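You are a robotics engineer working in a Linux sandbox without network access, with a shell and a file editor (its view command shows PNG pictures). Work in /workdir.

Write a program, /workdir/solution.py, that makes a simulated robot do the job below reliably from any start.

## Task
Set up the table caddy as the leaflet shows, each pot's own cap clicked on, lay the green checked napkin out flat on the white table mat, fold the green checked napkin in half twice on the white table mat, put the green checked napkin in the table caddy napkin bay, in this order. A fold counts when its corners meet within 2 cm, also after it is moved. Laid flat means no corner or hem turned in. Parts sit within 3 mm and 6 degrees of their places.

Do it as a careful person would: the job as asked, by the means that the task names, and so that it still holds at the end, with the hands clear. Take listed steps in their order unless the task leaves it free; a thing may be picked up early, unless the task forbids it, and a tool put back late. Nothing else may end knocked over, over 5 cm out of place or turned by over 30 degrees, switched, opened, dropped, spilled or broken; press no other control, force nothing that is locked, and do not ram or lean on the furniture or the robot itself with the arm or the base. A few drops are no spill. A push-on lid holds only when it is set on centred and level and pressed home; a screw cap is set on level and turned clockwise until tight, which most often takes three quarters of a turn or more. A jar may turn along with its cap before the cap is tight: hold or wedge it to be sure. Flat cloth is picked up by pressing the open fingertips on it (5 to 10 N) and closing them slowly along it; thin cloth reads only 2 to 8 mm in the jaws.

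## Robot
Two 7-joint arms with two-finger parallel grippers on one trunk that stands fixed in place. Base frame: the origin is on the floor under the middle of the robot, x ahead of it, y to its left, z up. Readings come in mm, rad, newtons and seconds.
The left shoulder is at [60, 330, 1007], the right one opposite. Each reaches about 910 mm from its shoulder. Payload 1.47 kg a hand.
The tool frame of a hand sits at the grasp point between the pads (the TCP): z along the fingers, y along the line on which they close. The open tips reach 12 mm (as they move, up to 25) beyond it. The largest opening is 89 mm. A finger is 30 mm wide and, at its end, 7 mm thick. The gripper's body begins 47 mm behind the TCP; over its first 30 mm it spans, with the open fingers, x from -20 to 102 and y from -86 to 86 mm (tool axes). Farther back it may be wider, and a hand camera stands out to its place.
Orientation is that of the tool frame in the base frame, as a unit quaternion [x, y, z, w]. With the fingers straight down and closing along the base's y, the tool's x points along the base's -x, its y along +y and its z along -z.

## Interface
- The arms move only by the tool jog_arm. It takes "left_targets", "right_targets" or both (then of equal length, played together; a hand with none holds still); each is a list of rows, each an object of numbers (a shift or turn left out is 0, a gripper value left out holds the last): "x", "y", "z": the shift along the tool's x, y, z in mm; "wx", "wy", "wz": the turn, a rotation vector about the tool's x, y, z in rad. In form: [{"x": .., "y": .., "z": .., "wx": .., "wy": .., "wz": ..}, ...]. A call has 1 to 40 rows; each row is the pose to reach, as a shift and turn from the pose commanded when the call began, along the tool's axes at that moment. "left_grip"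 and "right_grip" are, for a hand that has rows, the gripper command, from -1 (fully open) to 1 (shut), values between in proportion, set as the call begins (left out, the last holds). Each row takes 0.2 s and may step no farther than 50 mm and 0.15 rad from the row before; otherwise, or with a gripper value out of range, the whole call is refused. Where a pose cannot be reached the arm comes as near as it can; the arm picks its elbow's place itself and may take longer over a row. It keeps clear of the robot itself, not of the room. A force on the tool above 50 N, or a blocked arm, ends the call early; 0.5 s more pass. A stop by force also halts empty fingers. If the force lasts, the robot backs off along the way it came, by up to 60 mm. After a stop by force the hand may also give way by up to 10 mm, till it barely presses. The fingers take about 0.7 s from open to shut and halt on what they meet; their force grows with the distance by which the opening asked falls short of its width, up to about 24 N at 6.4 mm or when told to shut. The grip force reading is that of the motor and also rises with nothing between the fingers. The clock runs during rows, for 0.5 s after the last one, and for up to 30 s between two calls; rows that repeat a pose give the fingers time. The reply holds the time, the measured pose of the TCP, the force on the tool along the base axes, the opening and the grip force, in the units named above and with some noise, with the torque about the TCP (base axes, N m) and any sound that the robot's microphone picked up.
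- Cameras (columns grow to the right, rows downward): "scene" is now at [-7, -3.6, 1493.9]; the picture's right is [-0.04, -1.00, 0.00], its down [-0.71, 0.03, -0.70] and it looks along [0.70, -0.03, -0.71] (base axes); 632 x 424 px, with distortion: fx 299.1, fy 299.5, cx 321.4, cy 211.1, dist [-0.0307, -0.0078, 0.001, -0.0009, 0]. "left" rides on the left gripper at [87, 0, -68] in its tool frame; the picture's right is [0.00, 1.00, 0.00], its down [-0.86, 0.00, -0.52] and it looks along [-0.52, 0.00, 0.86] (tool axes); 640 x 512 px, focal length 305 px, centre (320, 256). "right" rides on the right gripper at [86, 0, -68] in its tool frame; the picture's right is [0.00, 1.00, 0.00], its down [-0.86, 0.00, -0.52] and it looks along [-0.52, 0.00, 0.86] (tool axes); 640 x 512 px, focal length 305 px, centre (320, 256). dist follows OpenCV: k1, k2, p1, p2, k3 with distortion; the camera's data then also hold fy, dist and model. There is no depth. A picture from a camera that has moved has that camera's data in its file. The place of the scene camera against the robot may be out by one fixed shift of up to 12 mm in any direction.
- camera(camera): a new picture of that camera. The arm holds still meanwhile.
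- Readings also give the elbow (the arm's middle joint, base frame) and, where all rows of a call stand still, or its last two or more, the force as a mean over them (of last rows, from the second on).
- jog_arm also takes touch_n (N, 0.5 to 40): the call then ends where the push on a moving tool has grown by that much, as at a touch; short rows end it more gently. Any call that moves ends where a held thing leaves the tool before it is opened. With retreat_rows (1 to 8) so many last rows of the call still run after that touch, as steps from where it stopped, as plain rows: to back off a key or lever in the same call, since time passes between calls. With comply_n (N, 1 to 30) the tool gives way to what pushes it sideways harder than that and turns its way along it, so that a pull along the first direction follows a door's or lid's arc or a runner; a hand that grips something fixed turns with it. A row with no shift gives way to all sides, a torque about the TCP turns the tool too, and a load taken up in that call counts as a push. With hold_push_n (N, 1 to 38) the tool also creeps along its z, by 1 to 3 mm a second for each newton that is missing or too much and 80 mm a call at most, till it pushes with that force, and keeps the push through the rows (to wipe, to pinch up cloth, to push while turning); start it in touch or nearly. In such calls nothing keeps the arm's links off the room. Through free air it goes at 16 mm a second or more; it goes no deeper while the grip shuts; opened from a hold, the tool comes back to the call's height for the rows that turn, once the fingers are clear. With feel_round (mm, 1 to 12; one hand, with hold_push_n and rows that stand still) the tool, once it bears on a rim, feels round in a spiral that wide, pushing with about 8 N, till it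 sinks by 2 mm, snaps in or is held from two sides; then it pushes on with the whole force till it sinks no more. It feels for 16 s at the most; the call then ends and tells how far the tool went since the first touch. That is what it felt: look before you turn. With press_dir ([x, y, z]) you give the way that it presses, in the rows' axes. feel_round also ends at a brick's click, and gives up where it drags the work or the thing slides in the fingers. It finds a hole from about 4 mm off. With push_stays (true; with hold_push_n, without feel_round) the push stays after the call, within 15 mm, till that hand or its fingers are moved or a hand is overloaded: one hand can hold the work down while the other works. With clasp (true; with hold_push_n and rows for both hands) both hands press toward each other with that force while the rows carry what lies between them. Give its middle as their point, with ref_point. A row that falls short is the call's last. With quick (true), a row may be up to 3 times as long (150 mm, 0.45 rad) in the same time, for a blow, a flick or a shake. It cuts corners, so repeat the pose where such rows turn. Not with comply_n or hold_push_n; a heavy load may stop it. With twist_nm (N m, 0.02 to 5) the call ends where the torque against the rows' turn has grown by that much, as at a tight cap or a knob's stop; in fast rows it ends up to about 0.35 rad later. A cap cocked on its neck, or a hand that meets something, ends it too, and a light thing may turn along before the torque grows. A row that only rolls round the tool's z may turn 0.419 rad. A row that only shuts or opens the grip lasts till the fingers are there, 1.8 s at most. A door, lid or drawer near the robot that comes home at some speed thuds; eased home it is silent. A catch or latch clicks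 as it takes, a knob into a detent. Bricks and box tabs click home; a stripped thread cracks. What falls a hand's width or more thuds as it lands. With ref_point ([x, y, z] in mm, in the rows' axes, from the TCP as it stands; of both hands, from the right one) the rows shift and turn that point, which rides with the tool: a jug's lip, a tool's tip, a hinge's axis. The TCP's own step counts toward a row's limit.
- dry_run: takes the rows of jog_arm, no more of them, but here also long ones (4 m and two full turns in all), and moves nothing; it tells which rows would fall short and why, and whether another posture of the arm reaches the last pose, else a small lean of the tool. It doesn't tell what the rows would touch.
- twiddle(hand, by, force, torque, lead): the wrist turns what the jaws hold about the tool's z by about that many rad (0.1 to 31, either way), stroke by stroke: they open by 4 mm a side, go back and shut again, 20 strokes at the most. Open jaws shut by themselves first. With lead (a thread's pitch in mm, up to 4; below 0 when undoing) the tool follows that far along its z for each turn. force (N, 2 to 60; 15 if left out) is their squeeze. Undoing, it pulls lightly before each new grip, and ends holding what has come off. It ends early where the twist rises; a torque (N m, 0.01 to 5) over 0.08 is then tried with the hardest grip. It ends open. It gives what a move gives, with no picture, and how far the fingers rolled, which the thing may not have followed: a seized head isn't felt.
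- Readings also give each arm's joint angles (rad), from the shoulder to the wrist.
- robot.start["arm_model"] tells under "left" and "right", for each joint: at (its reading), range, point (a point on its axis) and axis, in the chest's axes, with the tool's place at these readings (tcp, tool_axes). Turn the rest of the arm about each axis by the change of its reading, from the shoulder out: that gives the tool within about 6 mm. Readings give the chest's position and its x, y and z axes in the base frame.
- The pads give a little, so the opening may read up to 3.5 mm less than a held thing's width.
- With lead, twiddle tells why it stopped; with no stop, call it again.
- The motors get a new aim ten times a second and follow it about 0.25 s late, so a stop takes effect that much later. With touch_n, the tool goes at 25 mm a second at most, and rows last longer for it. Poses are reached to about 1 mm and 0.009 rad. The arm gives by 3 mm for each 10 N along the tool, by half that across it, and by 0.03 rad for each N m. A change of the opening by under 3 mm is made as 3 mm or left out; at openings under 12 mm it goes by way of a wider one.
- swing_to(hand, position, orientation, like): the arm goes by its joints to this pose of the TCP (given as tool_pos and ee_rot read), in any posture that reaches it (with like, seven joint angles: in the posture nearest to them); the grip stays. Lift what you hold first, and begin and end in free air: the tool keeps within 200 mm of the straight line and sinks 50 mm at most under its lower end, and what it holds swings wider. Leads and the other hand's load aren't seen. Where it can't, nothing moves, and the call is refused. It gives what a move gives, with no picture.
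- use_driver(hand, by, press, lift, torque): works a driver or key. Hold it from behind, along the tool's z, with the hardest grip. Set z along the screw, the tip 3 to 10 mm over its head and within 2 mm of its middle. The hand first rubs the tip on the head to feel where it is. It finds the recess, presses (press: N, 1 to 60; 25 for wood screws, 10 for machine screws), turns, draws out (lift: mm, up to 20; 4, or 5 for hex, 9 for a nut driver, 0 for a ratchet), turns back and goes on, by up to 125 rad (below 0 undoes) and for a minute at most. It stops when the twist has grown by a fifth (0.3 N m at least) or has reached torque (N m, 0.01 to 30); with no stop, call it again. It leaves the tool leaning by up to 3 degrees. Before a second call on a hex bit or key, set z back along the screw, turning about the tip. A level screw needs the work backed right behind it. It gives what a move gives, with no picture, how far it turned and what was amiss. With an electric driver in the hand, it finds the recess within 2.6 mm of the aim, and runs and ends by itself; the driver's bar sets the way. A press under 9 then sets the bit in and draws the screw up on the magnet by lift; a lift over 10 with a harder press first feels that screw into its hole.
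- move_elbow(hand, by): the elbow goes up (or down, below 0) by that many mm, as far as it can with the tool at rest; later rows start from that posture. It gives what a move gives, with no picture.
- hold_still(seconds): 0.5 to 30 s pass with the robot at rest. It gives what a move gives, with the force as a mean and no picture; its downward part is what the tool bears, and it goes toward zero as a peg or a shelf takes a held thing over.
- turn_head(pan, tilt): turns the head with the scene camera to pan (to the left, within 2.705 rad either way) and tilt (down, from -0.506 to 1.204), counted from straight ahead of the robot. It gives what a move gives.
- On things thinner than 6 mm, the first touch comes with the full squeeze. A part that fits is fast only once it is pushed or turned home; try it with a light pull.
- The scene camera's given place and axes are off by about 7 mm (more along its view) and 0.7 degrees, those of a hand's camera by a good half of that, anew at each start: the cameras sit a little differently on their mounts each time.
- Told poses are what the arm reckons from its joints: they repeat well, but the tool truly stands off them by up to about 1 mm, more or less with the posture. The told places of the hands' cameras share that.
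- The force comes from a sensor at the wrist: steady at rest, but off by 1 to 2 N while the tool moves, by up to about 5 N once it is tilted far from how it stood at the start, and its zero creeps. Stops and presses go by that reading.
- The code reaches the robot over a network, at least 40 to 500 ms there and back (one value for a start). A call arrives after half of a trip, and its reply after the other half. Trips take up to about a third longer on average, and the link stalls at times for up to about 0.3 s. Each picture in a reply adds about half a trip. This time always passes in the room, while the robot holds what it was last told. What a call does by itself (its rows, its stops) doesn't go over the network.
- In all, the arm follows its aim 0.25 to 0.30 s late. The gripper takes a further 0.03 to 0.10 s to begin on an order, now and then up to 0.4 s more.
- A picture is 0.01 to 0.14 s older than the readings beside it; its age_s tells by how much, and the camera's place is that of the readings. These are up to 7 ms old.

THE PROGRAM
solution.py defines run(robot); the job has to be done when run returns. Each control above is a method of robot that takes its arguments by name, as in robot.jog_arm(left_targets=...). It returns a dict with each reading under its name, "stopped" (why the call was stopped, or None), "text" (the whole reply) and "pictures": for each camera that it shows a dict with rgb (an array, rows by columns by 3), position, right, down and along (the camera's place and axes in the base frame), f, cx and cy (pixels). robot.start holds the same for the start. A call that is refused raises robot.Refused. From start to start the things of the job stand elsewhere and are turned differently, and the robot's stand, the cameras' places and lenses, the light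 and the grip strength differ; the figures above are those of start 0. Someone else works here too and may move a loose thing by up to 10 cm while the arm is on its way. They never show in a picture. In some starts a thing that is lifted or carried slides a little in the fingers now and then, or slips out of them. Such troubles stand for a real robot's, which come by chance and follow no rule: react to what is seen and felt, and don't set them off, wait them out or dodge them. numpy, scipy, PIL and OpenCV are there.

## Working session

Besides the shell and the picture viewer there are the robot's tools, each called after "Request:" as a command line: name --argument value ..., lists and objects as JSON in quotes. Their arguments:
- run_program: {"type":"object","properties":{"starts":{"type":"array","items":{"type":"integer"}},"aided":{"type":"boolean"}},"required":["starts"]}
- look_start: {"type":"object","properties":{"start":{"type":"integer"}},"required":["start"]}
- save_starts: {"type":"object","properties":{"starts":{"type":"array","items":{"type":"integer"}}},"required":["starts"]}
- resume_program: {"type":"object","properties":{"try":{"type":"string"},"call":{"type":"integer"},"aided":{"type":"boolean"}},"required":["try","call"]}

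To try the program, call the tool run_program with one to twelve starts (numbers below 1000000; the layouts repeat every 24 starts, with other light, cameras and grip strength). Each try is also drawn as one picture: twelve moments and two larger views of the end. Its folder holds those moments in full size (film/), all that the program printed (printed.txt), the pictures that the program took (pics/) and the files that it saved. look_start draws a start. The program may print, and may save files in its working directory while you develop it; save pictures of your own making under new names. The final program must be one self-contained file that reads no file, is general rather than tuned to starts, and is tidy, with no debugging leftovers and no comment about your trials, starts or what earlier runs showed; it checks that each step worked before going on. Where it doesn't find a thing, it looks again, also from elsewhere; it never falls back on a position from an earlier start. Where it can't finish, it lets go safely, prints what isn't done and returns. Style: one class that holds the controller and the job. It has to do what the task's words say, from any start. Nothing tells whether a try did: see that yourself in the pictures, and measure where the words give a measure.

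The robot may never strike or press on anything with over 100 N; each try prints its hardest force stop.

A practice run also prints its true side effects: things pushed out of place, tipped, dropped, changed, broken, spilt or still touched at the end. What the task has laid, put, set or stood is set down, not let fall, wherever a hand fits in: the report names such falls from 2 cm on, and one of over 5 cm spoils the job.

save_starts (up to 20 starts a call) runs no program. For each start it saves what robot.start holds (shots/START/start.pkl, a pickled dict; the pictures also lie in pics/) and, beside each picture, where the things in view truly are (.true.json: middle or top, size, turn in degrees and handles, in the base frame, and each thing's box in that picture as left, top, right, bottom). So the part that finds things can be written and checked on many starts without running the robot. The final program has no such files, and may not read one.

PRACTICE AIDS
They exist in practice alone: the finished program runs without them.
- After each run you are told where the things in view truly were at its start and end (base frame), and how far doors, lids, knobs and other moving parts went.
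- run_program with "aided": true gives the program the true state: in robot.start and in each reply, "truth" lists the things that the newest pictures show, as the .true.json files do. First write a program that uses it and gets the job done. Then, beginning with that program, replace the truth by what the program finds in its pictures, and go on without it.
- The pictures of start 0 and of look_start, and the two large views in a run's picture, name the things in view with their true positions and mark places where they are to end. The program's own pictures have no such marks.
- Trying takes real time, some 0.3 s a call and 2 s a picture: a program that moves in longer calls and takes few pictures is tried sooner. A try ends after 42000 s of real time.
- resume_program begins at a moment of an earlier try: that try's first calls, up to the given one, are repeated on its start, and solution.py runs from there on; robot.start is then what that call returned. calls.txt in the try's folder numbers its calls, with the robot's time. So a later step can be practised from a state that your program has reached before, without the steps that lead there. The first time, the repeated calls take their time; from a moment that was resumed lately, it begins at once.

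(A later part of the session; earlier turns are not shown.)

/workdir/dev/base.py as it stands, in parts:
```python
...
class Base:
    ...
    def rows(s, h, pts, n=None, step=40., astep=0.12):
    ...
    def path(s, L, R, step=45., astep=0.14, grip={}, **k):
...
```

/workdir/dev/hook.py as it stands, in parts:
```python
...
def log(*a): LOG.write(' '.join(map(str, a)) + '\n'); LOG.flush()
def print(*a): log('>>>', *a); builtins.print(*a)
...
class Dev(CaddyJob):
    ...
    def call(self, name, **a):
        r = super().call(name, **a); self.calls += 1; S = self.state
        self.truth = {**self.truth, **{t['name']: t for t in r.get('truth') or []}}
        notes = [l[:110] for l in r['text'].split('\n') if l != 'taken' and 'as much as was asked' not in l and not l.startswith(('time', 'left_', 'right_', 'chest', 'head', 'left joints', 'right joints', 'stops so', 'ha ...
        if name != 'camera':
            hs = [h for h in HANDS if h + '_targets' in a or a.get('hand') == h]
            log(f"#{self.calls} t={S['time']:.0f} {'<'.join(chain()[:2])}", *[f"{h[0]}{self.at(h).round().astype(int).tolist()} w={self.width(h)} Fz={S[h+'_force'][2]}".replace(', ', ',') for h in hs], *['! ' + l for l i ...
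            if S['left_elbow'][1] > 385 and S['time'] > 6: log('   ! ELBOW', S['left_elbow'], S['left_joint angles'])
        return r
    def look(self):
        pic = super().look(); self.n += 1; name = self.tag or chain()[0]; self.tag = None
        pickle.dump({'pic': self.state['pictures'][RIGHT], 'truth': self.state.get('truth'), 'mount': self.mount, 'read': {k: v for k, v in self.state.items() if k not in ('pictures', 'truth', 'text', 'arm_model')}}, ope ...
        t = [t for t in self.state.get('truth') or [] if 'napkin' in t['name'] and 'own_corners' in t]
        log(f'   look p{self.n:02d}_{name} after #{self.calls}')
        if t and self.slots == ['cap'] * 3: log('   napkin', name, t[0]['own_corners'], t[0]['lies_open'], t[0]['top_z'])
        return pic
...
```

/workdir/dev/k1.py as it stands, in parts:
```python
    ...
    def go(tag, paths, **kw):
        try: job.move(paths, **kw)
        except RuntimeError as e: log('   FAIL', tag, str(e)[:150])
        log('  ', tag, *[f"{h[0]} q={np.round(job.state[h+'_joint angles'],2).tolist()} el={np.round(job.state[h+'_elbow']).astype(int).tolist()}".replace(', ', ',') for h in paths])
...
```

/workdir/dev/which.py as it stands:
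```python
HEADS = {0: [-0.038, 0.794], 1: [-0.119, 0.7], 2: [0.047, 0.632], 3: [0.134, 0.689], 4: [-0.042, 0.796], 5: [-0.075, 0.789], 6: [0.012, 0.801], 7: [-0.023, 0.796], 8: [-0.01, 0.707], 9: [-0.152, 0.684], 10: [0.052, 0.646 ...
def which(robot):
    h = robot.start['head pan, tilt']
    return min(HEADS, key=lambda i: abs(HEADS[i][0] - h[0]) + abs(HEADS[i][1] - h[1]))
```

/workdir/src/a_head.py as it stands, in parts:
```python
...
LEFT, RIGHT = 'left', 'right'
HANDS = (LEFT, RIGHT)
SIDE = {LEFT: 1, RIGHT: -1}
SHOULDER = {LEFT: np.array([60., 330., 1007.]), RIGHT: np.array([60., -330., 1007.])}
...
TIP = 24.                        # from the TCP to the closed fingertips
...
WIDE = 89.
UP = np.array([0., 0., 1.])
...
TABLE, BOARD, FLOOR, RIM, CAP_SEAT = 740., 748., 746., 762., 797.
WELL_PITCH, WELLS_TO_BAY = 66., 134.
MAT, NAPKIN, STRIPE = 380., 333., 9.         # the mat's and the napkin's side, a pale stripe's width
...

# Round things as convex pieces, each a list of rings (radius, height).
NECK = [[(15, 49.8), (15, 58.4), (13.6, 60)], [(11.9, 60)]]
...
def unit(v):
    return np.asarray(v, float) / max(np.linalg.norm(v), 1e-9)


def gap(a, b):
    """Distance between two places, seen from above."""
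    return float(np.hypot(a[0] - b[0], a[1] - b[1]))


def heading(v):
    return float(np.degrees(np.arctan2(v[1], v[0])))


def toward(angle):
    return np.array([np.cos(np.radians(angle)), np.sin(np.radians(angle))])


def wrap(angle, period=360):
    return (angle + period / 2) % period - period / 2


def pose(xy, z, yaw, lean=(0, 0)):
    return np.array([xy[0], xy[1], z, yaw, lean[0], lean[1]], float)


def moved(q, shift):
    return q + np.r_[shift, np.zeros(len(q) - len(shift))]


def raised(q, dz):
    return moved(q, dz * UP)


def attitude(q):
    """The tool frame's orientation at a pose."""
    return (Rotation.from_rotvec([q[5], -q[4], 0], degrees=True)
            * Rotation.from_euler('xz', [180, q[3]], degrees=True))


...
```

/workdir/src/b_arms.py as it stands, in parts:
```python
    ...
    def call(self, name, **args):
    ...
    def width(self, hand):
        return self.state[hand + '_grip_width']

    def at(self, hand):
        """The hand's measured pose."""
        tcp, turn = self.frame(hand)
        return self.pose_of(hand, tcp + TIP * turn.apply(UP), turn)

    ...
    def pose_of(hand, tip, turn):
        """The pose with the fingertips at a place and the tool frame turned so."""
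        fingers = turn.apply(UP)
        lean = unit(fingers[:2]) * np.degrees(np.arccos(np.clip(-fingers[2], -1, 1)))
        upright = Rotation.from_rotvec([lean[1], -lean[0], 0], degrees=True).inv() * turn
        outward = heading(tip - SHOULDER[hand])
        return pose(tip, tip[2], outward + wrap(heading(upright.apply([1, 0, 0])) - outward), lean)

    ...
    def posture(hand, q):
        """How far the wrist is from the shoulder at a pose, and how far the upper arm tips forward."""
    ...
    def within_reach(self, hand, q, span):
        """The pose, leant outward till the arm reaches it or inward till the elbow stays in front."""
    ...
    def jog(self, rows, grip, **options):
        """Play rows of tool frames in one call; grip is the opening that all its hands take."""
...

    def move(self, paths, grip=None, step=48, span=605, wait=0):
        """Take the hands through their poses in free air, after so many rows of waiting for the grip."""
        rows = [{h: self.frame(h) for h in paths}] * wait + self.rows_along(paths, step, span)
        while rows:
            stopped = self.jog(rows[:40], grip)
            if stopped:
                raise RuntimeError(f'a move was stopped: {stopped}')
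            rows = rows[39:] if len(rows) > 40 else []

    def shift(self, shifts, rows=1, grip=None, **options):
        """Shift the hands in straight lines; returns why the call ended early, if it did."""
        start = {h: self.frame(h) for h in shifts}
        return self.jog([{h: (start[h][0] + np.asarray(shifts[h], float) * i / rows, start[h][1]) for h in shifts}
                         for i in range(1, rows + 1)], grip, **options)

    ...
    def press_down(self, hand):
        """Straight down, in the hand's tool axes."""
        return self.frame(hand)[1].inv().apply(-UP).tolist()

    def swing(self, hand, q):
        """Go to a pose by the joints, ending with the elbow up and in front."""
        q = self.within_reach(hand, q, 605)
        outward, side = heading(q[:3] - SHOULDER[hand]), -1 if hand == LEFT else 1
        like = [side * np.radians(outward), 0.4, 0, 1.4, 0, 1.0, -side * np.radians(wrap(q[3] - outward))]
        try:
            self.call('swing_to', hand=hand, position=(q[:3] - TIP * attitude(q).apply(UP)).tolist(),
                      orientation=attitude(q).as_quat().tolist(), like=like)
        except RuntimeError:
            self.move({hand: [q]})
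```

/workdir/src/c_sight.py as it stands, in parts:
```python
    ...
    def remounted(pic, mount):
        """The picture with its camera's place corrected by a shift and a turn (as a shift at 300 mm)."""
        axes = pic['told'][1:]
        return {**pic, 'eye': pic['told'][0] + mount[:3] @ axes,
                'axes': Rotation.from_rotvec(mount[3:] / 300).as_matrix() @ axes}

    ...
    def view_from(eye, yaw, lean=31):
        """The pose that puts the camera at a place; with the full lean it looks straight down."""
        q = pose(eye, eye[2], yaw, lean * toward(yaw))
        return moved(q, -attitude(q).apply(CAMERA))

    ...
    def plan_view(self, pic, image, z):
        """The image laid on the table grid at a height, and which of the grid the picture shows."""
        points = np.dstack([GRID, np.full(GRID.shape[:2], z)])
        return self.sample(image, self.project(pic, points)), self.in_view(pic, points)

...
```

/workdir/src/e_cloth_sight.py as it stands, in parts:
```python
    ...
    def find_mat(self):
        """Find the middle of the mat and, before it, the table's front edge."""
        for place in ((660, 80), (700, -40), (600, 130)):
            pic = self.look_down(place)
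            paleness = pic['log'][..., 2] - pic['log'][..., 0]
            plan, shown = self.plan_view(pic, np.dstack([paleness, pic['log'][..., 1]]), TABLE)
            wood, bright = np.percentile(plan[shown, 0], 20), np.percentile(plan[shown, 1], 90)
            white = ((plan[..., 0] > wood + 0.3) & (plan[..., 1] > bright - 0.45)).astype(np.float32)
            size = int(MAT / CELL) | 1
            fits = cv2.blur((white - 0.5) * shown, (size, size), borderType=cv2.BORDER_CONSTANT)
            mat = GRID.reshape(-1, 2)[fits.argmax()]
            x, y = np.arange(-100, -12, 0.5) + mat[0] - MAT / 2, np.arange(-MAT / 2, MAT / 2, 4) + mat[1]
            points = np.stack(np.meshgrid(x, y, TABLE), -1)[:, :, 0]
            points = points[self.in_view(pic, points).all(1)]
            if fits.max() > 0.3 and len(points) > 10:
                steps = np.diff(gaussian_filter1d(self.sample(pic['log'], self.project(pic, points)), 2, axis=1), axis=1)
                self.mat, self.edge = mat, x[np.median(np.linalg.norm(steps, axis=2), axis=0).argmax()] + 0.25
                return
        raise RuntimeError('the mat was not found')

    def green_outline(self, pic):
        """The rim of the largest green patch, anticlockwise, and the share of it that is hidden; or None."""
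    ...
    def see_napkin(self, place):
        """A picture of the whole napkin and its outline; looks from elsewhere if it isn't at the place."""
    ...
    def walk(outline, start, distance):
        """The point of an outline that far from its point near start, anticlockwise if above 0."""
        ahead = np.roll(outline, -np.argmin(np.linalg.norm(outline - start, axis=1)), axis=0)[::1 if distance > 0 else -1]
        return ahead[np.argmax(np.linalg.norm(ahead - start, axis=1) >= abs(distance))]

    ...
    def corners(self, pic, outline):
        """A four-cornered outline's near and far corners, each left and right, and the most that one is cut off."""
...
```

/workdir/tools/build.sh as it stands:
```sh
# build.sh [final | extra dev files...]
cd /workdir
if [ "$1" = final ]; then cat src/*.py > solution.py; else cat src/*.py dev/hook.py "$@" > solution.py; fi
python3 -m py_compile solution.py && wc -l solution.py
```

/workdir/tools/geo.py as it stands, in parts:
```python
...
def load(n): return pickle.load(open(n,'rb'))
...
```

```bash
cd /workdir && grep -h 'mount' runs/017_*/log.txt; cat > /tmp/t2.py <<'E'
import sys,glob,time,pickle; sys.path.insert(0,'/workdir/tools'); import offline as O, numpy as np
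j=O.job()
for s in (4,7):
  m=pickle.load(open(sorted(glob.glob(f'runs/017_start{s}/p1*.pkl'))[0],'rb'))['mount']
  for f in sorted(glob.glob(f'runs/01[289]_start{s}/p*_flat.pkl')):
    p,t=O.pic(j,f); p=j.remounted(p,m); o,hid=j.green_outline(p); K,cut=j.corners(p,o)
    T=np.array(t['own_corners'])[:,:2]; E=np.array([k-T[np.argmin(np.linalg.norm(T-k,axis=1))] for k in K.reshape(4,2)])
    print(f[5:16],t['lies_open'],round(hid,2),'bias',E.mean(0),'err',(E-E.mean(0)).round().astype(int).tolist(),'cut',cut.ravel().round(),'L',np.linalg.norm(K[1]-K[0],axis=1).round(),np.linalg.norm(K[:,1]-K[:,0],axis=1).round())
for s in range(8):
    D=pickle.load(open(f'runs/019_start{s}/p04_flat.pkl','rb'))['pic']; print({k:v for k,v in D.items() if k in ('f','fy','cx','cy','dist')})
E
python3 /tmp/t2.py
```

```text
   mount [ 0.4 -1.2  3.3  0.1  1.5 -0.3]
   mount [ 3.5 -2.5  2.4 -1.4  0.4 -0.4]
   mount [  0.4  -1.  -11.3   0.6  -0.6   1.1]
012_start4/ 0.97 0.0 bias [-1.9  0.7] err [[-2, 2], [-2, -4], [2, 0], [1, 2]] cut [4. 5. 4. 2.] L [337. 334.] [330. 330.]
018_start4/ 0.98 0.0 bias [-2.3 -0.2] err [[1, 4], [-2, -4], [1, 1], [-1, -1]] cut [4. 3. 3. 3.] L [333. 332.] [331. 334.]
019_start4/ 0.99 0.0 bias [-0.9 -0.6] err [[0, 1], [0, -1], [2, 2], [-2, -1]] cut [1. 3. 2. 3.] L [337. 330.] [329. 333.]
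012_start7/ 0.99 0.03 bias [-0.5 -0.2] err [[0, 2], [-1, -2], [2, 0], [0, 0]] cut [3. 3. 3. 2.] L [333. 332.] [328. 335.]
018_start7/ 0.97 0.07 bias [ 5.3 -9.3] err [[-5, 11], [-10, -1], [-6, 10], [22, -19]] cut [ 3.  8.  4. 11.] L [328. 327.] [334. 327.]
019_start7/ 1.0 0.02 bias [ 0.5 -1.1] err [[-1, 2], [-2, 0], [0, 0], [4, -2]] cut [4. 4. 2. 5.] L [336. 339.] [330. 332.]
{'f': 305.3, 'cx': 320.0, 'cy': 256.0}
{'f': 305.3, 'cx': 320.0, 'cy': 256.0}
{'f': 305.3, 'cx': 320.0, 'cy': 256.0}
{'f': 305.3, 'cx': 320.0, 'cy': 256.0}
{'f': 305.3, 'cx': 320.0, 'cy': 256.0}
{'f': 305.3, 'cx': 320.0, 'cy': 256.0}
{'f': 305.3, 'cx': 320.0, 'cy': 256.0}
{'f': 305.3, 'cx': 320.0, 'cy': 256.0}
```

```bash
cd /workdir && cat > src/f_cloth_hands.py <<'E'

    # ------------------------------------------------------------------ handling cloth

    def standing(self, hand, xy, yaw, way, least=0):
        """The pose that stands the fingertips on the table, leant that way no more than the arm needs."""
        for lean in range(least, 60):
            q = pose(xy, TABLE + 1, yaw, lean * toward(way))
            if self.posture(hand, q)[0] < 612:
                return raised(q, np.abs(attitude(q).as_matrix()[2, :2]) @ (15, 7))
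        raise RuntimeError('the napkin is out of reach')

    def press_on(self, spots, opening, force):
        """Stand the hands' fingertips on the cloth. Returns the options that keep up the push."""
        self.move({h: [raised(q, 85), raised(q, 14)] for h, q in spots.items()}, opening, span=640)
        for hand in spots:
            self.shift({hand: -40 * UP}, touch_n=3.5)
        downs = [self.press_down(hand) for hand in spots]
        push = {'hold_push_n': force, 'press_dir': unit(np.mean(downs, axis=0)).tolist()}
        self.shift({h: 0 * UP for h in spots}, 3, **push)
        return push

    def pinch(self, hand, xy, yaw, opening):
        """Pinch up the cloth at a place, in a ridge along the hand's yaw."""
        push = self.press_on({hand: self.standing(hand, xy, yaw, yaw)}, opening, 7)
        self.shift({hand: 0 * UP}, grip=0, **push)
        self.shift({hand: 25 * UP}, 2)
        self.check_cloth([hand])

    def check_cloth(self, hands):
        if any(self.width(hand) < 0.8 for hand in hands):
            raise RuntimeError('the napkin is not in the fingers')

    def drag(self, paths, opening=0, force=6):
        """Slide the cloth over the table under the fingertips."""
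        push = self.press_on({h: path[0] for h, path in paths.items()}, opening, force)
        paths = {h: [raised(q, self.at(h)[2] - path[0][2]) for q in path[1:]] for h, path in paths.items()}
        self.move(paths, step=14, span=None, **push)
        self.shift({h: 80 * UP for h in paths}, 2)

    def slide(self, ends, yaws):
        """Slide the cloth from one place to another under each hand, the fingers keeping their slant."""
        lean = max(int(np.linalg.norm(self.standing(h, xy, yaws[h], 0)[4:])) for h in ends for xy in ends[h])
        self.drag({h: [self.standing(h, xy, yaws[h], 0, lean) for xy in ends[h]] for h in ends})

    @staticmethod
    def abreast(x, y, z, apart, yaws):
        """Poses for both hands side by side."""
        return [pose((x, y + SIDE[hand] * apart / 2), z, yaw) for hand, yaw in zip(HANDS, yaws)]

    def carry_cloth(self, pairs, step=48):
        """Take both hands, with the cloth in them, through pairs of poses."""
        self.move(dict(zip(HANDS, zip(*pairs))), step=step)
        self.check_cloth(HANDS)

    def stretch(self, most):
        """Draw the hands apart till the cloth is taut. Returns how far apart they are then."""
        between = self.at(LEFT)[:3] - self.at(RIGHT)[:3]
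        each = (most - np.linalg.norm(between)) / 2
        self.shift({h: SIDE[h] * each * unit(between) for h in HANDS}, int(each / 5), touch_n=3)
        self.check_cloth(HANDS)
        return gap(self.at(LEFT), self.at(RIGHT))

    def slanted(self, hand, x, y, z, tilt):
        """A pose whose pads keep a hem along the table's edge, the fingers tipped forward by tilt."""
        turn = (Rotation.from_euler('xy', [SPLAY[hand], -tilt], degrees=True)
                * Rotation.from_euler('xz', [180, SIDE[hand] * 90], degrees=True))
        return self.pose_of(hand, np.array([x, y, z]), turn)

    def scoop(self, places):
        """Take the hem that hangs over the table's edge by its faces, with each hand at its y."""
        lead = {h: 15 * abs(np.sin(np.radians(SPLAY[h]))) for h in places}
        across, ahead = toward(SCOOP_TILT), toward(SCOOP_TILT - 90)
        paths = {}
        for hand, y in places.items():
            lower_tip = np.array([(-35, 30), (-35, -32), (-15, -28), (-4, -16), (-4, 0)]) + (self.edge, TABLE)
            tips = lower_tip + SCOOP_OPENING / 2 * across + (4 - lead[hand]) * ahead
            paths[hand] = [self.slanted(hand, x, y, z, SCOOP_TILT) for x, z in tips]
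        self.move({h: [pose((self.edge + 45, y), 850, SIDE[h] * 90)] for h, y in places.items()}, SCOOP_OPENING)
        self.move({h: path[:1] for h, path in paths.items()}, span=None)
        self.move({h: path[1:] for h, path in paths.items()}, step=12, span=None)
        self.shift({h: 0 * UP for h in places}, grip=0)
        self.check_cloth(places)

    def park(self):
        self.move({LEFT: [pose(PARK, 900, 0)]})
E
cat > src/g_napkin.py <<'E'

    # ------------------------------------------------------------------ the napkin

    def draw_out(self, choice):
        """Take a tip of the heap in the left hand and trail the napkin over the mat like a kite."""
        _, outline = self.see_napkin(self.mat + (0, 200))
        tips = self.tips(outline)
        tip, way = tips[choice % len(tips)]
        yaw = way - 30
        self.pinch(LEFT, tip - 20 * toward(way), yaw, 44)
        x, y = self.mat - (75, 0)
        self.move({LEFT: [moved(pose(self.at(LEFT), 900, yaw), -45 * toward(way)), pose((x, y - 150), 1180, 65),
                          pose((x, y - 120), 1140, 65), pose((x, y + 20), 1080, 65), pose((x, y + 295), 770, 60)]})
        self.check_cloth([LEFT])

    def open_out(self):
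        """Hold the kite's far hem too and lay the napkin down away from the robot, which bares a second corner."""
        _, outline = self.see_napkin(self.mat - (75, -20))
        tail = outline[np.linalg.norm(outline - self.at(LEFT)[:2], axis=1).argmax()]
        along = unit(self.walk(outline, tail, 90) - self.walk(outline, tail, 20))
        inward = toward(heading(along) + 90)
        straight = 90
        while straight < 200 and abs((self.walk(outline, tail, straight + 10) - self.walk(outline, tail, 50)) @ inward) < 12:
            straight += 10
        self.pinch(RIGHT, self.walk(outline, tail, max(80, straight - 35)) + 15 * inward, heading(along), 50)
        y, yaws = self.mat[1] + 60, (30, 10)
        self.carry_cloth([[moved(self.at(h), (-15, 0, 120)) for h in HANDS], self.abreast(610, y, 1050, 290, yaws)])
        apart = self.stretch(420) - 8
        self.carry_cloth([self.abreast(self.edge + dx, y + dy, z, apart, yaws) for dx, dy, z in
                          ((-25, 0, 1010), (-25, 0, 950), (95, 0, 890), (285, 10, 790), (345, 10, 760))], 38)
        self.move({RIGHT: [moved(self.at(RIGHT), (-25, -10, 60))]}, 60, wait=1)

    def take_second_corner(self):
        _, outline = self.see_napkin(self.mat - (45, 0))
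        corner = outline[outline[:, 0].argmin()]
        hem = heading(self.walk(outline, corner, -110) - self.walk(outline, corner, -20))
        self.pinch(RIGHT, corner + 20 * toward(hem) + 30 * toward(hem - 90), hem, 44)
        self.carry_cloth([[moved(self.at(LEFT), (-60, -20, 150)), moved(self.at(RIGHT), (20, -60, 150))],
                          self.abreast(700, self.lane() + 25, 1085, 260, (90, 90))])

    def lay_toward_robot(self):
        """Lay the napkin down from two held corners and let these hang off the table's edge, where they straighten."""
        apart = self.stretch(350) - 5
        poses = [self.abreast(self.edge + dx, self.lane() + 25, z, apart, (90, 90)) for dx, z in
                 ((355, 1085), (305, 1050), (245, 990), (100, 800), (-8, 756), (-38, 765), (-33, 830), (92, 900))]
        self.carry_cloth(poses[:5], 35)
        self.move(dict(zip(HANDS, zip(*poses[5:]))), 36, 30, wait=1)
        self.park()

    def lane(self):
        """The y of the napkin's middle: as near the mat's as the caddy leaves room for."""
        middle, inward = self.caddy
        side = max((middle + depth * toward(inward) + 107 * toward(inward + 90))[1] for depth in (-40, 242))
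        return max(self.mat[1] + 5, side + NAPKIN / 2 + 12)

    def see_corners(self, x, y=None):
        return self.corners(*self.see_napkin((x - 20, (self.lane() if y is None else y) - 15)))

    def pull_onto_mat(self):
        (_, far), _ = self.see_corners(self.edge + 150)
        across = unit(far[0] - far[1])
        ahead = toward(heading(across) - 90)
        goal = np.array([self.mat[0] + NAPKIN - MAT / 2 + 10 - 25, self.lane()])
        half = gap(*far) / 2 - 24
        self.slide({h: (corner - 25 * (ahead + SIDE[h] * across), goal + (0, SIDE[h] * half))
                    for h, corner in zip(HANDS, far)}, {h: 0 for h in HANDS})
        self.park()

    def lay_flat(self):
        self.draw_out(0)
        self.open_out()
        self.take_second_corner()
        self.lay_toward_robot()
        self.pull_onto_mat()

    def hang_over_edge(self, corners, y):
        """Slide the napkin till its near hem hangs a little over the table's edge, square to it."""
        near, far = corners
        across = unit(near[0] - near[1])
        half = gap(*near) / 2 - 22
        self.slide({h: (near[i] + 42 * unit(far[i] - near[i]) - 22 * SIDE[h] * across,
                        (self.edge - OVERHANG + 42, y + SIDE[h] * half)) for i, h in enumerate(HANDS)},
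                   {h: SIDE[h] * 90 for h in HANDS})
        self.park()

    def fold(self, corners, y):
        """Carry the near corners over onto the far ones."""
        self.hang_over_edge(corners, y)
        (near, far), _ = self.see_corners(self.edge + 150, y)
        self.scoop({h: near[i][1] - 17 * SIDE[h] for i, h in enumerate(HANDS)})
        ends = {h: far[i] - (OVERHANG - 3, 17 * SIDE[h]) for i, h in enumerate(HANDS)}
        tilt = next((t for t in range(10, SCOOP_TILT) if all(
            self.posture(h, self.slanted(h, x + 12, y, RELEASE_Z, t))[0] < 622 for h, (x, y) in ends.items())), SCOOP_TILT)
        paths = {}
        for hand, end in ends.items():
            start = self.at(hand)
            paths[hand] = [self.slanted(hand, *(start[:2] + (end - start[:2]) * share), RELEASE_Z + height,
                                        SCOOP_TILT + (tilt - SCOOP_TILT) * min(share / 0.6, 1))
                           for share, height in ((0.12, 40), (0.36, 110), (0.52, 112), (0.85, 36), (1, 0))]
        self.move(paths, step=22, span=None)
        self.check_cloth(HANDS)
        self.move({h: [moved(path[-1], shift) for shift in ((8, 0, 10), (12, 0, 45), (-30, 0, 110))]
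                   for h, path in paths.items()}, RELEASE_OPENING, 20, None, wait=2)
        self.park()

    def turn_strip(self, corners, y):
        """Slide the once folded napkin round till its right end points at the robot."""
        left, right = corners.mean(0)
        start, goal = (left + right) / 2, np.array([self.edge + NAPKIN / 2 + 25, y])
        half, way = gap(left, right) / 2 - 32, heading(left - right)
        paths = {LEFT: [], RIGHT: []}
        for share in np.linspace(0, 1, 10):
            middle = start + (goal - start) * (min(share * 4, 1), share) + (0, 35 * np.sin(np.pi * share))
            yaw = way * (1 - share)
            for hand, least in ((LEFT, min(100 * share, 30)), (RIGHT, 25 + 15 * share)):
                paths[hand].append(self.standing(hand, middle + SIDE[hand] * half * toward(yaw), yaw, yaw, int(least)))
        self.drag(paths, WIDE, 10)
        self.move({h: [raised(q, 85) for q in path[-3::-3]] for h, path in paths.items()}, span=None)
        self.park()

    def put_in_bay(self, corners):
        near, far = corners
        y = near.mean(0)[1]
        self.slide({RIGHT: (near.mean(0) + 42 * unit((far - near).sum(0)), (self.edge - OVERHANG + 42, y))}, {RIGHT: -90})
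        (near, far), _ = self.see_corners(self.edge + 80, y)
        self.scoop({RIGHT: near.mean(0)[1]})
        x, y = self.at(RIGHT)[:2]
        self.move({RIGHT: [self.slanted(RIGHT, x + 45, y, 830, 25), self.slanted(RIGHT, x + 110, y, 925, 0)]}, step=25, span=None)
        middle, inward = self.caddy
        bay, leftward = middle + WELLS_TO_BAY * toward(inward), toward(inward + 90)

        def over_bay(offset, z, tilt):
            q = self.slanted(RIGHT, 0, 0, z, tilt)
            return pose(bay + offset * leftward, z, q[3] + inward + 90, np.linalg.norm(q[4:]) * toward(heading(q[4:]) + inward + 90))

        end = OVERHANG - 5 - NAPKIN / 4
        self.move({RIGHT: [over_bay(150, 935, 0), over_bay(110, 905, 0), over_bay(30, 825, 20), over_bay(end, 766, 28)]},
                  step=25, span=635)
        self.check_cloth([RIGHT])
        self.move({RIGHT: [over_bay(end - 15, 795, 28), over_bay(end - 20, 880, 28)]}, 30, 25, 635, wait=2)

    def do_napkin(self):
        self.park()
        self.find_mat()
        self.lay_flat()
        self.fold(self.see_corners(self.mat[0])[0], self.lane())
        y = self.lane() - 35
        self.turn_strip(self.see_corners(self.mat[0])[0], y)
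        self.fold(self.see_corners(self.edge + 190, y)[0], y)
        self.put_in_bay(self.see_corners(self.edge + 200, y)[0])
E
python3 - <<'E'
s=open('/workdir/src/a_head.py').read()
s=s.replace("# Round things","""# Folding: how far a hem hangs over the table's edge, and how the fingers take it and let it go.
OVERHANG, SCOOP_TILT, SCOOP_OPENING = 20., 50, 52
SPLAY = {LEFT: 3, RIGHT: 16}
RELEASE_Z, RELEASE_OPENING = 758, 24
PARK = (680, 390)

# Round things""")
open('/workdir/src/a_head.py','w').write(s)
s=open('/workdir/src/b_arms.py').read()
s=s.replace("def move(self, paths, grip=None, step=48, span=605, wait=0):","def move(self, paths, grip=None, step=48, span=605, wait=0, **options):").replace("stopped = self.jog(rows[:40], grip)","stopped = self.jog(rows[:40], grip, **options)")
open('/workdir/src/b_arms.py','w').write(s)
E
cat > dev/k2.py <<'E'
# cloth-free walk through the folding motions
def main(job):
    k = which(job.robot) % 4
    job.caddy = (np.array([600., -230]), 0.)
    job.swing(LEFT, pose((680, 390), 900, 0)); job.swing(RIGHT, job.view_from((660, -340, 1060), -70))
    job.find_mat(); log('   MAT', job.mat, job.edge)
    pic, o = job.see_napkin(job.mat + (0, 200)); log('   TIPS', [(t.round(), round(w)) for t, w in job.tips(o)])
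    job.check_cloth = lambda h: None
    SPLAY[LEFT] = (3, 3, 0, 8)[k]; lane = (84, 70, 84, 84)[k]; job.lane = lambda: lane
    def rect(x0, x1, y, w): return np.array([[[x0, y + w / 2], [x0, y - w / 2]], [[x1, y + w / 2], [x1, y - w / 2]]], float)
    def see(*a): job.move({RIGHT: [job.view_from((640, 70, 1130), 45)]}, WIDE, span=618); return job.next, None
    job.see_corners = see
    def do(tag, nxt, f, *a):
        job.next = nxt
        try: f(*a)
        except RuntimeError as e: log('   FAIL', tag, str(e)[:150])
        see()
    y = lane - 35
    do('f1', rect(485, 818, lane, 333), job.fold, rect(555, 888, lane, 333), lane)
    do('turn', None, job.turn_strip, rect(654, 820, lane, 333), y)
    do('f2', rect(485, 818, y, 166), job.fold, rect(530, 863, y, 166), y)
    do('bay', rect(485, 651, y, 166), job.put_in_bay, rect(654, 820, y, 166))
E
python3 - <<'E'
s=open('/workdir/dev/hook.py').read()
s=s.replace("""Fz={S[h+'_force'][2]}".replace""","""Fz={S[h+'_force'][2]} e={round(S[h+'_elbow'][1])}".replace""")
s=s.replace("if t and self.slots == ['cap'] * 3:","if t and self.mat is not None:")
open('/workdir/dev/hook.py','w').write(s)
E
bash tools/build.sh dev/which.py dev/k2.py && d=$(python3 tools/mock.py 0 runs/019_start0/p04_flat.pkl | tee /dev/stderr | awk '{print $6}'); cut -c1-150 $d/log.txt
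```

```text
1114 solution.py
#1 t=2 swing l[680,390,900,0,0,0] w=88.8 Fz=0.0 e=349
#2 t=4 swing r[651,-315,937,-70,11,-29] w=88.8 Fz=0.0 e=-287
#3 t=8 move<look_down r[641,61,1007,45,22,22] w=89.0 Fz=0.0 e=-277
   look p01_look_down after #4
#5 t=9 move<look_down r[681,-59,1007,45,22,22] w=89.0 Fz=0.0 e=-314
   look p02_look_down after #6
#7 t=10 move<look_down r[581,111,1007,45,22,22] w=89.0 Fz=0.0 e=-268
   look p03_look_down after #8
Traceback (most recent call last):
  File "/workdir/solution.py", line 1086, in run
    try: main(job)
         ~~~~^^^^^
  File "/workdir/solution.py", line 1098, in main
    job.find_mat(); log('   MAT', job.mat, job.edge)
    ~~~~~~~~~~~~^^
  File "/workdir/solution.py", line 684, in find_mat
    raise RuntimeError('the mat was not found')
RuntimeError: the mat was not found
cut: 'found'\'')': No such file or directory
cut: found: No such file or directory
s /tmp/tmp_g812vx1 warn []
```

```bash
cd /workdir && python3 - <<'E'
s=open('/workdir/src/e_cloth_sight.py').read()
old=s[s.index("            paleness ="):s.index("            size = int(MAT")]
new="""            plan, shown = self.plan_view(pic, pic['log'], TABLE)
            red, green, blue = np.moveaxis(plan, 2, 0)
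            shown &= green < red + 0.1
            wood, bright = np.percentile((blue - red)[shown], 20), np.percentile(green[shown], 90)
            white = (blue - red > wood + 0.3) & (green > bright - 0.45)
"""
s=s.replace(old,new).replace("fits.max() > 0.3 and","fits.max() > 0.25 and")
open('/workdir/src/e_cloth_sight.py','w').write(s)
E
bash tools/build.sh dev/which.py dev/k2.py && d=$(python3 tools/mock.py 0 runs/019_start0/p01_kite.pkl | tee /dev/stderr | awk '{print $6}'); cut -c1-150 $d/log.txt | grep -v 'napkin look\|look p'
```

```text
1115 solution.py
#1 t=2 swing l[680,390,900,0,0,0] w=88.8 Fz=0.0 e=349
#2 t=4 swing r[651,-315,937,-70,11,-29] w=88.8 Fz=0.0 e=-287
#3 t=8 move<look_down r[641,61,1007,45,22,22] w=89.0 Fz=0.0 e=-277
   MAT [736.  80.] 506.75
#5 t=8 move<look_down r[681,111,1007,45,22,22] w=89.0 Fz=0.0 e=-242
   TIPS [(array([648., 404.]), 83), (array([570.,   2.]), -137), (array([738., 148.]), -5), (array([624.,   0.]), -69), (array([698.,  64.]), -29), (a
#7 t=13 move<press_on l[597,228,755,90,0,0] w=2.0 Fz=0.0 e=275 r[597,-61,755,-90,0,0] w=2.0 Fz=0.0 e=-219
#8 t=14 shift<press_on l[597,228,743,90,0,0] w=2.0 Fz=0.0 e=275
#9 t=14 shift<press_on r[597,-61,743,-90,0,0] w=2.0 Fz=0.0 e=-219
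#10 t=15 shift<press_on l[597,228,743,90,0,0] w=2.0 Fz=0.0 e=274 r[597,-61,743,-90,0,0] w=2.0 Fz=0.0 e=-217
#11 t=17 move<drag l[529,228,743,90,0,0] w=2.0 Fz=0.0 e=280 r[529,-60,743,-90,0,0] w=2.0 Fz=0.0 e=-224
#12 t=18 shift<drag l[529,228,823,90,0,0] w=2.0 Fz=0.0 e=297 r[529,-60,823,-90,0,0] w=2.0 Fz=0.0 e=-244
#13 t=21 move<park l[680,390,900,0,0,0] w=2.0 Fz=0.0 e=343
#14 t=25 move<fold r[621,51,1007,45,22,22] w=89.0 Fz=0.0 e=-275
#15 t=29 move<scoop l[552,234,850,90,-5,1] w=52.0 Fz=0.0 e=289 r[552,-66,850,-90,0,0] w=52.0 Fz=0.0 e=-246
#16 t=31 move<scoop l[491,234,788,91,50,3] w=52.0 Fz=0.0 e=311 r[488,-66,790,-83,49,18] w=52.0 Fz=0.0 e=-91
#17 t=34 move<scoop l[522,234,758,91,50,3] w=52.0 Fz=0.0 e=609 r[519,-66,760,-83,49,18] w=52.0 Fz=0.0 e=-74
   ! ELBOW [159.0, 609.0, 980.0] [-1.399, 1.61, 1.271, 2.726, -2.739, 1.397, 3.054]
#18 t=35 shift<scoop l[522,234,758,91,50,3] w=2.0 Fz=0.0 e=609 r[519,-66,760,-83,49,18] w=2.0 Fz=0.0 e=-74
   ! ELBOW [159.0, 609.0, 978.0] [-1.401, 1.616, 1.27, 2.727, -2.742, 1.4, 3.054]
#19 t=39 move<fold l[801,234,758,91,20,3] w=2.0 Fz=0.0 e=427 r[801,-65,758,-87,19,16] w=2.0 Fz=0.0 e=-313
   ! ELBOW [340.0, 427.0, 977.0] [-0.509, 1.698, 1.714, 1.213, -2.003, 1.423, 2.275]
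#20 t=41 move<fold l[771,234,868,91,20,3] w=24.0 Fz=0.0 e=448 r[771,-66,868,-87,19,16] w=24.0 Fz=0.0 e=-333
   ! ELBOW [333.0, 448.0, 1024.0] [-0.58, 1.557, 1.822, 1.357, -1.891, 1.6, 2.315]
#21 t=44 move<park l[680,390,900,0,0,0] w=24.0 Fz=0.0 e=510
   ! ELBOW [292.0, 510.0, 1055.0] [-0.83, 1.463, 1.894, 1.301, -1.55, 1.91, 0.492]
#22 t=48 move r[621,51,1007,45,22,22] w=89.0 Fz=0.0 e=-370
   ! ELBOW [292.0, 510.0, 1055.0] [-0.83, 1.463, 1.894, 1.301, -1.55, 1.91, 0.492]
   FAIL turn the napkin is out of reach
#23 t=49 move r[621,51,1007,45,22,22] w=89.0 Fz=0.0 e=-370
   ! ELBOW [292.0, 510.0, 1055.0] [-0.83, 1.463, 1.894, 1.301, -1.55, 1.91, 0.492]
#24 t=53 move<press_on l[572,110,755,90,0,0] w=2.0 Fz=0.0 e=457 r[572,-12,755,-90,0,0] w=2.0 Fz=0.0 e=-289
   ! ELBOW [329.0, 457.0, 988.0] [-0.618, 1.655, 1.681, 1.769, -1.632, 1.695, 2.714]
#25 t=54 shift<press_on l[572,110,743,90,0,0] w=2.0 Fz=0.0 e=457
   ! ELBOW [329.0, 457.0, 988.0] [-0.618, 1.655, 1.681, 1.769, -1.632, 1.695, 2.714]
#26 t=55 shift<press_on r[572,-12,743,-90,0,0] w=2.0 Fz=0.0 e=-289
   ! ELBOW [329.0, 457.0, 988.0] [-0.618, 1.655, 1.681, 1.769, -1.632, 1.695, 2.714]
#27 t=56 shift<press_on l[572,110,743,90,0,0] w=2.0 Fz=0.0 e=457 r[572,-12,743,-90,0,0] w=2.0 Fz=0.0 e=-288
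   ! ELBOW [328.0, 457.0, 983.0] [-0.621, 1.67, 1.662, 1.771, -1.65, 1.679, 2.712]
#28 t=57 move<drag l[529,110,743,90,0,0] w=2.0 Fz=0.0 e=477 r[529,-12,743,-90,0,0] w=2.0 Fz=0.0 e=-294
   ! ELBOW [317.0, 477.0, 979.0] [-0.698, 1.681, 1.655, 1.939, -1.644, 1.688, 2.803]
#29 t=58 shift<drag l[529,110,823,90,0,0] w=2.0 Fz=0.0 e=471 r[529,-12,823,-90,0,0] w=2.0 Fz=0.0 e=-303
   ! ELBOW [322.0, 471.0, 1014.0] [-0.668, 1.587, 1.799, 1.902, -1.511, 1.792, 2.809]
#30 t=61 move<park l[680,390,900,0,0,0] w=2.0 Fz=0.0 e=510
   ! ELBOW [293.0, 510.0, 1054.0] [-0.827, 1.47, 1.904, 1.301, -1.56, 1.918, 0.492]
#31 t=65 move<fold r[621,51,1007,45,22,22] w=89.0 Fz=0.0 e=-369
   ! ELBOW [293.0, 510.0, 1054.0] [-0.827, 1.47, 1.904, 1.301, -1.56, 1.918, 0.492]
#32 t=69 move<scoop l[552,115,850,90,0,0] w=52.0 Fz=0.0 e=461 r[552,-17,850,-90,0,0] w=52.0 Fz=0.0 e=-303
   ! ELBOW [326.0, 461.0, 1029.0] [-0.631, 1.542, 1.835, 1.797, -1.481, 1.821, 2.752]
#33 t=71 move<scoop l[491,115,788,91,50,3] w=52.0 Fz=0.0 e=526 r[488,-17,790,-83,49,18] w=52.0 Fz=0.0 e=-318
   ! ELBOW [270.0, 526.0, 928.0] [-0.933, 1.816, 1.424, 2.692, -2.697, 1.867, 3.054]
#34 t=74 move<scoop l[522,115,758,91,50,3] w=52.0 Fz=0.0 e=518 r[519,-17,760,-83,49,18] w=52.0 Fz=0.0 e=-506
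   ! ELBOW [247.0, 518.0, 872.0] [-0.982, 2.004, 1.326, 2.594, -2.906, 1.811, 2.975]
#35 t=75 shift<scoop l[522,115,758,91,50,3] w=2.0 Fz=0.0 e=518 r[519,-17,760,-83,49,18] w=2.0 Fz=0.0 e=-506
   ! ELBOW [247.0, 518.0, 872.0] [-0.982, 2.004, 1.326, 2.594, -2.906, 1.811, 2.975]
#36 t=79 move<fold l[801,115,758,91,25,3] w=2.0 Fz=0.0 e=347 r[801,-17,758,-86,24,17] w=2.0 Fz=0.0 e=-325
#37 t=82 move<fold l[771,115,868,91,25,3] w=24.0 Fz=0.0 e=363 r[771,-17,868,-86,24,17] w=24.0 Fz=0.0 e=-351
#38 t=84 move<park l[680,390,900,0,0,0] w=24.0 Fz=0.0 e=496
   ! ELBOW [307.0, 496.0, 1013.0] [-0.74, 1.651, 2.157, 1.307, -1.831, 2.108, 0.471]
#39 t=88 move r[621,51,1007,45,22,22] w=89.0 Fz=0.0 e=-381
   ! ELBOW [307.0, 496.0, 1013.0] [-0.74, 1.651, 2.157, 1.307, -1.831, 2.108, 0.471]
#40 t=93 move<press_on r[696,49,757,-90,14,0] w=2.0 Fz=0.0 e=-267
   ! ELBOW [307.0, 496.0, 1013.0] [-0.74, 1.651, 2.157, 1.307, -1.831, 2.108, 0.471]
#41 t=93 shift<press_on r[696,49,745,-90,14,0] w=2.0 Fz=0.0 e=-267
   ! ELBOW [307.0, 496.0, 1013.0] [-0.74, 1.651, 2.157, 1.307, -1.831, 2.108, 0.471]
#42 t=94 shift<press_on r[696,49,745,-90,14,0] w=2.0 Fz=0.0 e=-267
   ! ELBOW [307.0, 496.0, 1013.0] [-0.74, 1.651, 2.157, 1.307, -1.831, 2.108, 0.471]
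#43 t=97 move<drag r[529,49,745,-90,14,0] w=2.0 Fz=0.0 e=-353
   ! ELBOW [307.0, 496.0, 1013.0] [-0.74, 1.651, 2.157, 1.307, -1.831, 2.108, 0.471]
#44 t=98 shift<drag r[529,49,825,-90,14,0] w=2.0 Fz=0.0 e=-342
   ! ELBOW [307.0, 496.0, 1013.0] [-0.74, 1.651, 2.157, 1.307, -1.831, 2.108, 0.471]
#45 t=102 move<put_in_bay r[621,51,1007,45,22,22] w=89.0 Fz=0.0 e=-380
   ! ELBOW [307.0, 496.0, 1013.0] [-0.74, 1.651, 2.157, 1.307, -1.831, 2.108, 0.471]
#46 t=106 move<scoop r[552,49,850,-90,0,0] w=52.0 Fz=0.0 e=-307
   ! ELBOW [307.0, 496.0, 1013.0] [-0.74, 1.651, 2.157, 1.307, -1.831, 2.108, 0.471]
#47 t=108 move<scoop r[488,49,790,-83,49,18] w=52.0 Fz=0.0 e=-445
   ! ELBOW [307.0, 496.0, 1013.0] [-0.74, 1.651, 2.157, 1.307, -1.831, 2.108, 0.471]
#48 t=111 move<scoop r[519,49,760,-83,49,18] w=52.0 Fz=0.0 e=-445
   ! ELBOW [307.0, 496.0, 1013.0] [-0.74, 1.651, 2.157, 1.307, -1.831, 2.108, 0.471]
#49 t=112 shift<scoop r[519,49,760,-83,49,18] w=2.0 Fz=0.0 e=-445
   ! ELBOW [307.0, 496.0, 1013.0] [-0.74, 1.651, 2.157, 1.307, -1.831, 2.108, 0.471]
#50 t=114 move<put_in_bay r[629,49,925,-90,0,16] w=2.0 Fz=0.0 e=-297
   ! ELBOW [307.0, 496.0, 1013.0] [-0.74, 1.651, 2.157, 1.307, -1.831, 2.108, 0.471]
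#51 t=122 move<put_in_bay r[703,-42,932,-134,4,10] w=2.0 Fz=0.0 e=-315
   ! ELBOW [307.0, 496.0, 1013.0] [-0.74, 1.651, 2.157, 1.307, -1.831, 2.108, 0.471]
#52 t=129 move<put_in_bay r[734,-298,766,4,-6,28] w=2.0 Fz=0.0 e=-411
   ! ELBOW [307.0, 496.0, 1013.0] [-0.74, 1.651, 2.157, 1.307, -1.831, 2.108, 0.471]
#53 t=138 move<put_in_bay r[734,-311,790,-59,-6,28] w=30.0 Fz=0.0 e=-436
   ! ELBOW [307.0, 496.0, 1013.0] [-0.74, 1.651, 2.157, 1.307, -1.831, 2.108, 0.471]
#54 t=141 move<put_in_bay r[734,-318,880,4,-3,27] w=30.0 Fz=0.0 e=-448
   ! ELBOW [307.0, 496.0, 1013.0] [-0.74, 1.651, 2.157, 1.307, -1.831, 2.108, 0.471]
#55 t=143 move r[621,51,1007,45,22,22] w=89.0 Fz=0.0 e=-436
   ! ELBOW [307.0, 496.0, 1013.0] [-0.74, 1.651, 2.157, 1.307, -1.831, 2.108, 0.471]ok 53 calls 142.9 s /tmp/tmp2wozcwco warn [(14, 'l', 13, 311), (15, 'l', 0, 609), (16, 'l', 0, 609), (17, 'l', 0, 426), (18, 'l', 0, 447), (19, 'l', 0, 509), (22, 'l', 0, 456), (25, 'l', 0, 457), (26, 'l', 0, 477), (27, 'l', 0, 471), (28, 'l', 0, 509), (30, 'l', 0, 461), (31, 'l', 0, 525), (31, 'r', 12, -317), (32, 'l', 0, 518), (32, 'r', 6, -458), (33, 'l', 0, 518), (34, 'l', 0, 378), (36, 'l', 0, 496), (46, 'r', 4, -449), (50, 'r', 44, -410), (51, 'r', 7, -431), (52, 'r', 33, -447), (53, 'r', 73, -435)]
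```

```bash
cd /workdir && cat > /tmp/t3.py <<'E'
import sys; sys.path.insert(0,'/workdir/tools'); import offline as O, numpy as np
G=O.G; j=O.job(); toward,pose=G['toward'],G['pose']
for y0 in (84,110):
  start,goal=np.array([737,y0]),np.array([696,y0-35]); half=134
  for share in np.linspace(0,1,10):
    m=start+(goal-start)*(min(share*4,1),share)+(0,35*np.sin(np.pi*share)); yaw=90*(1-share)
    print(round(yaw),*[(h[0],(m+s*half*toward(yaw)).round().astype(int).tolist(),[int(j.posture(h,pose(m+s*half*toward(yaw),745,yaw,l*toward(yaw)))[0]) for l in (0,10,20,30,40,50)]) for h,s in (('left',1),('right',-1))])
E
python3 /tmp/t3.py
```

```text
90 ('l', [737, 218], [610, 619, 631, 646, 662, 680]) ('r', [737, -50], [656, 640, 626, 617, 612, 611])
80 ('l', [742, 224], [614, 614, 618, 625, 634, 646]) ('r', [696, -40], [622, 597, 575, 558, 547, 540])
70 ('l', [746, 225], [618, 610, 606, 605, 608, 614]) ('r', [655, -27], [591, 558, 529, 505, 488, 477])
60 ('l', [763, 219], [635, 620, 608, 600, 596, 596]) ('r', [629, -13], [575, 536, 501, 472, 451, 438])
50 ('l', [782, 206], [656, 634, 615, 601, 591, 586]) ('r', [610, 0], [565, 522, 483, 451, 429, 416])
40 ('l', [799, 185], [676, 648, 623, 603, 589, 580]) ('r', [593, 13], [558, 512, 471, 438, 415, 405])
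30 ('l', [812, 158], [695, 662, 632, 608, 589, 577]) ('r', [580, 24], [553, 507, 466, 432, 410, 400])
20 ('l', [822, 125], [713, 675, 642, 614, 593, 578]) ('r', [570, 33], [550, 506, 466, 434, 411, 400])
10 ('l', [828, 88], [729, 688, 652, 621, 598, 582]) ('r', [564, 42], [550, 509, 473, 443, 421, 408])
0 ('l', [830, 49], [743, 700, 661, 629, 604, 588]) ('r', [562, 49], [553, 516, 484, 458, 439, 428])
90 ('l', [737, 244], [606, 614, 624, 637, 652, 669]) ('r', [737, -24], [667, 648, 634, 623, 617, 615])
80 ('l', [742, 250], [610, 609, 611, 616, 624, 635]) ('r', [696, -14], [633, 607, 584, 566, 553, 545])
70 ('l', [746, 251], [615, 605, 599, 597, 598, 603]) ('r', [655, -1], [603, 569, 539, 514, 496, 484])
60 ('l', [763, 245], [632, 615, 601, 592, 587, 586]) ('r', [629, 13], [588, 548, 512, 483, 461, 448])
50 ('l', [782, 232], [652, 629, 608, 593, 582, 576]) ('r', [610, 26], [579, 535, 496, 464, 441, 428])
40 ('l', [799, 211], [672, 642, 616, 595, 580, 570]) ('r', [593, 39], [572, 526, 485, 452, 429, 418])
30 ('l', [812, 184], [690, 655, 625, 600, 580, 568]) ('r', [580, 50], [568, 522, 481, 448, 425, 414])
20 ('l', [822, 151], [706, 668, 634, 605, 583, 569]) ('r', [570, 59], [565, 522, 483, 451, 428, 415])
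10 ('l', [828, 114], [721, 680, 643, 612, 588, 573]) ('r', [564, 68], [566, 525, 490, 460, 439, 426])
0 ('l', [830, 75], [735, 691, 652, 619, 594, 579]) ('r', [562, 75], [569, 533, 502, 477, 458, 447])
```

```bash
cd /workdir && python3 - <<'E'
s=open('/workdir/src/f_cloth_hands.py').read()
old=s[s.index("    def standing("):s.index("    def press_on")]
new='''    @staticmethod
    def standing(xy, yaw, lean):
        """The pose that stands the fingertips on the table."""
        q = pose(xy, TABLE + 1, yaw, lean)
        return raised(q, np.abs(attitude(q).as_matrix()[2, :2]) @ (15, 7))

    def least_lean(self, hand, xy, way):
        """How far the fingers must lean a given way to reach a place on the table."""
        for lean in range(58):
            if self.posture(hand, self.standing(xy, way, lean * toward(way)))[0] < 614:
                return lean
        raise RuntimeError('the napkin is out of reach')

'''
s=s.replace(old,new)
s=s.replace("self.press_on({hand: self.standing(hand, xy, yaw, yaw)}, opening, 7)","self.press_on({hand: self.standing(xy, yaw, self.least_lean(hand, xy, yaw) * toward(yaw))}, opening, 7)")
old=s[s.index("        lean = max(int("):s.index("    @staticmethod\n    def abreast")]
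s=s.replace(old,'''        lean = max(self.least_lean(h, xy, 0) for h in ends for xy in ends[h])
        self.drag({h: [self.standing(xy, yaws[h], (lean, 0)) for xy in ends[h]] for h in ends})

''')
old=s[s.index("        self.move({h: [pose((self.edge + 45"):s.index("        self.shift({h: 0 * UP for h in places}, grip=0)")]
s=s.replace(old,'''        for hand in sorted(places, reverse=True):
            self.swing(hand, raised(paths[hand][0], 70), SCOOP_POSTURE[hand])
        self.move({h: path[:1] for h, path in paths.items()}, SCOOP_OPENING, span=None)
        self.move({h: path[1:] for h, path in paths.items()}, step=12, span=None)
''')
s=s.replace("self.move({LEFT: [pose(PARK, 900, 0)]})","self.swing(LEFT, pose(PARK, 900, 0))")
open('/workdir/src/f_cloth_hands.py','w').write(s)
s=open('/workdir/src/g_napkin.py').read()
old=s[s.index("            for hand, least in"):s.index("        self.drag(paths, WIDE, 10)")]
s=s.replace(old,'''            for hand, lean in ((LEFT, min(77 * share, 35)), (RIGHT, 30 + 10 * share)):
                paths[hand].append(self.standing(middle + SIDE[hand] * half * toward(yaw), yaw, lean * toward(yaw)))
''')
s=s.replace("self.slanted(RIGHT, 0, 0, z, tilt)","self.slanted(RIGHT, x, y, z, tilt)")
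open('/workdir/src/g_napkin.py','w').write(s)
s=open('/workdir/src/b_arms.py').read()
old=s[s.index("    def swing("):]
s=s.replace(old,'''    def swing(self, hand, q, like=None):
        """Go to a pose by the joints, ending near the given joint angles, else with the elbow up and in front."""
        if like is None:
            q = self.within_reach(hand, q, 605)
            outward = heading(q[:3] - SHOULDER[hand])
            like = [-SIDE[hand] * np.radians(outward), 0.4, 0, 1.4, 0, 1.0, SIDE[hand] * np.radians(wrap(q[3] - outward))]
        try:
            self.call('swing_to', hand=hand, position=(q[:3] - TIP * attitude(q).apply(UP)).tolist(),
                      orientation=attitude(q).as_quat().tolist(), like=like)
        except RuntimeError:
            self.move({hand: [q]}, span=None)
''')
open('/workdir/src/b_arms.py','w').write(s)
s=open('/workdir/src/a_head.py').read()
s=s.replace("RELEASE_Z, RELEASE","SCOOP_POSTURE = {LEFT: [1.1, 0.6, -0.7, 2.6, 0.1, -0.7, 2.1], RIGHT: [1.2, 0.6, -0.55, 2.5, 0., -0.7, 2.3]}\nRELEASE_Z, RELEASE")
open('/workdir/src/a_head.py','w').write(s)
s=open('/workdir/dev/hook.py').read()
s=s.replace("        r = super().call(name, **a); self.calls += 1; S = self.state","        try: r = super().call(name, **a)\n        except RuntimeError as e: log('   ! REFUSED', str(e)[:200]); raise\n        self.calls += 1; S = self.state")
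s=s.replace("if S['left_elbow'][1] > 385 and S['time'] > 6:","if S['left_elbow'][1] > 385 and LEFT in hs:")
open('/workdir/dev/hook.py','w').write(s)
E
sed -i 's/SPLAY\[LEFT\] = (3, 3, 0, 8)\[k\]; lane = (84, 70, 84, 84)\[k\]/SPLAY[LEFT] = (0, 0, -8, 0)[k]; lane = (84, 105, 84, 84)[k]/' dev/k2.py
sed -i "s/SPLAY = {LEFT: 3,/SPLAY = {LEFT: 0,/" src/a_head.py
bash tools/build.sh dev/which.py dev/k2.py && d=$(python3 tools/mock.py 0 runs/019_start0/p01_kite.pkl | tee /dev/stderr | awk '{print $6}'); grep -E 'FAIL|Trace' $d/log.txt
```

```text
1125 solution.pyok 61 calls 132.9 s /tmp/tmpopul0ntz warn []
```

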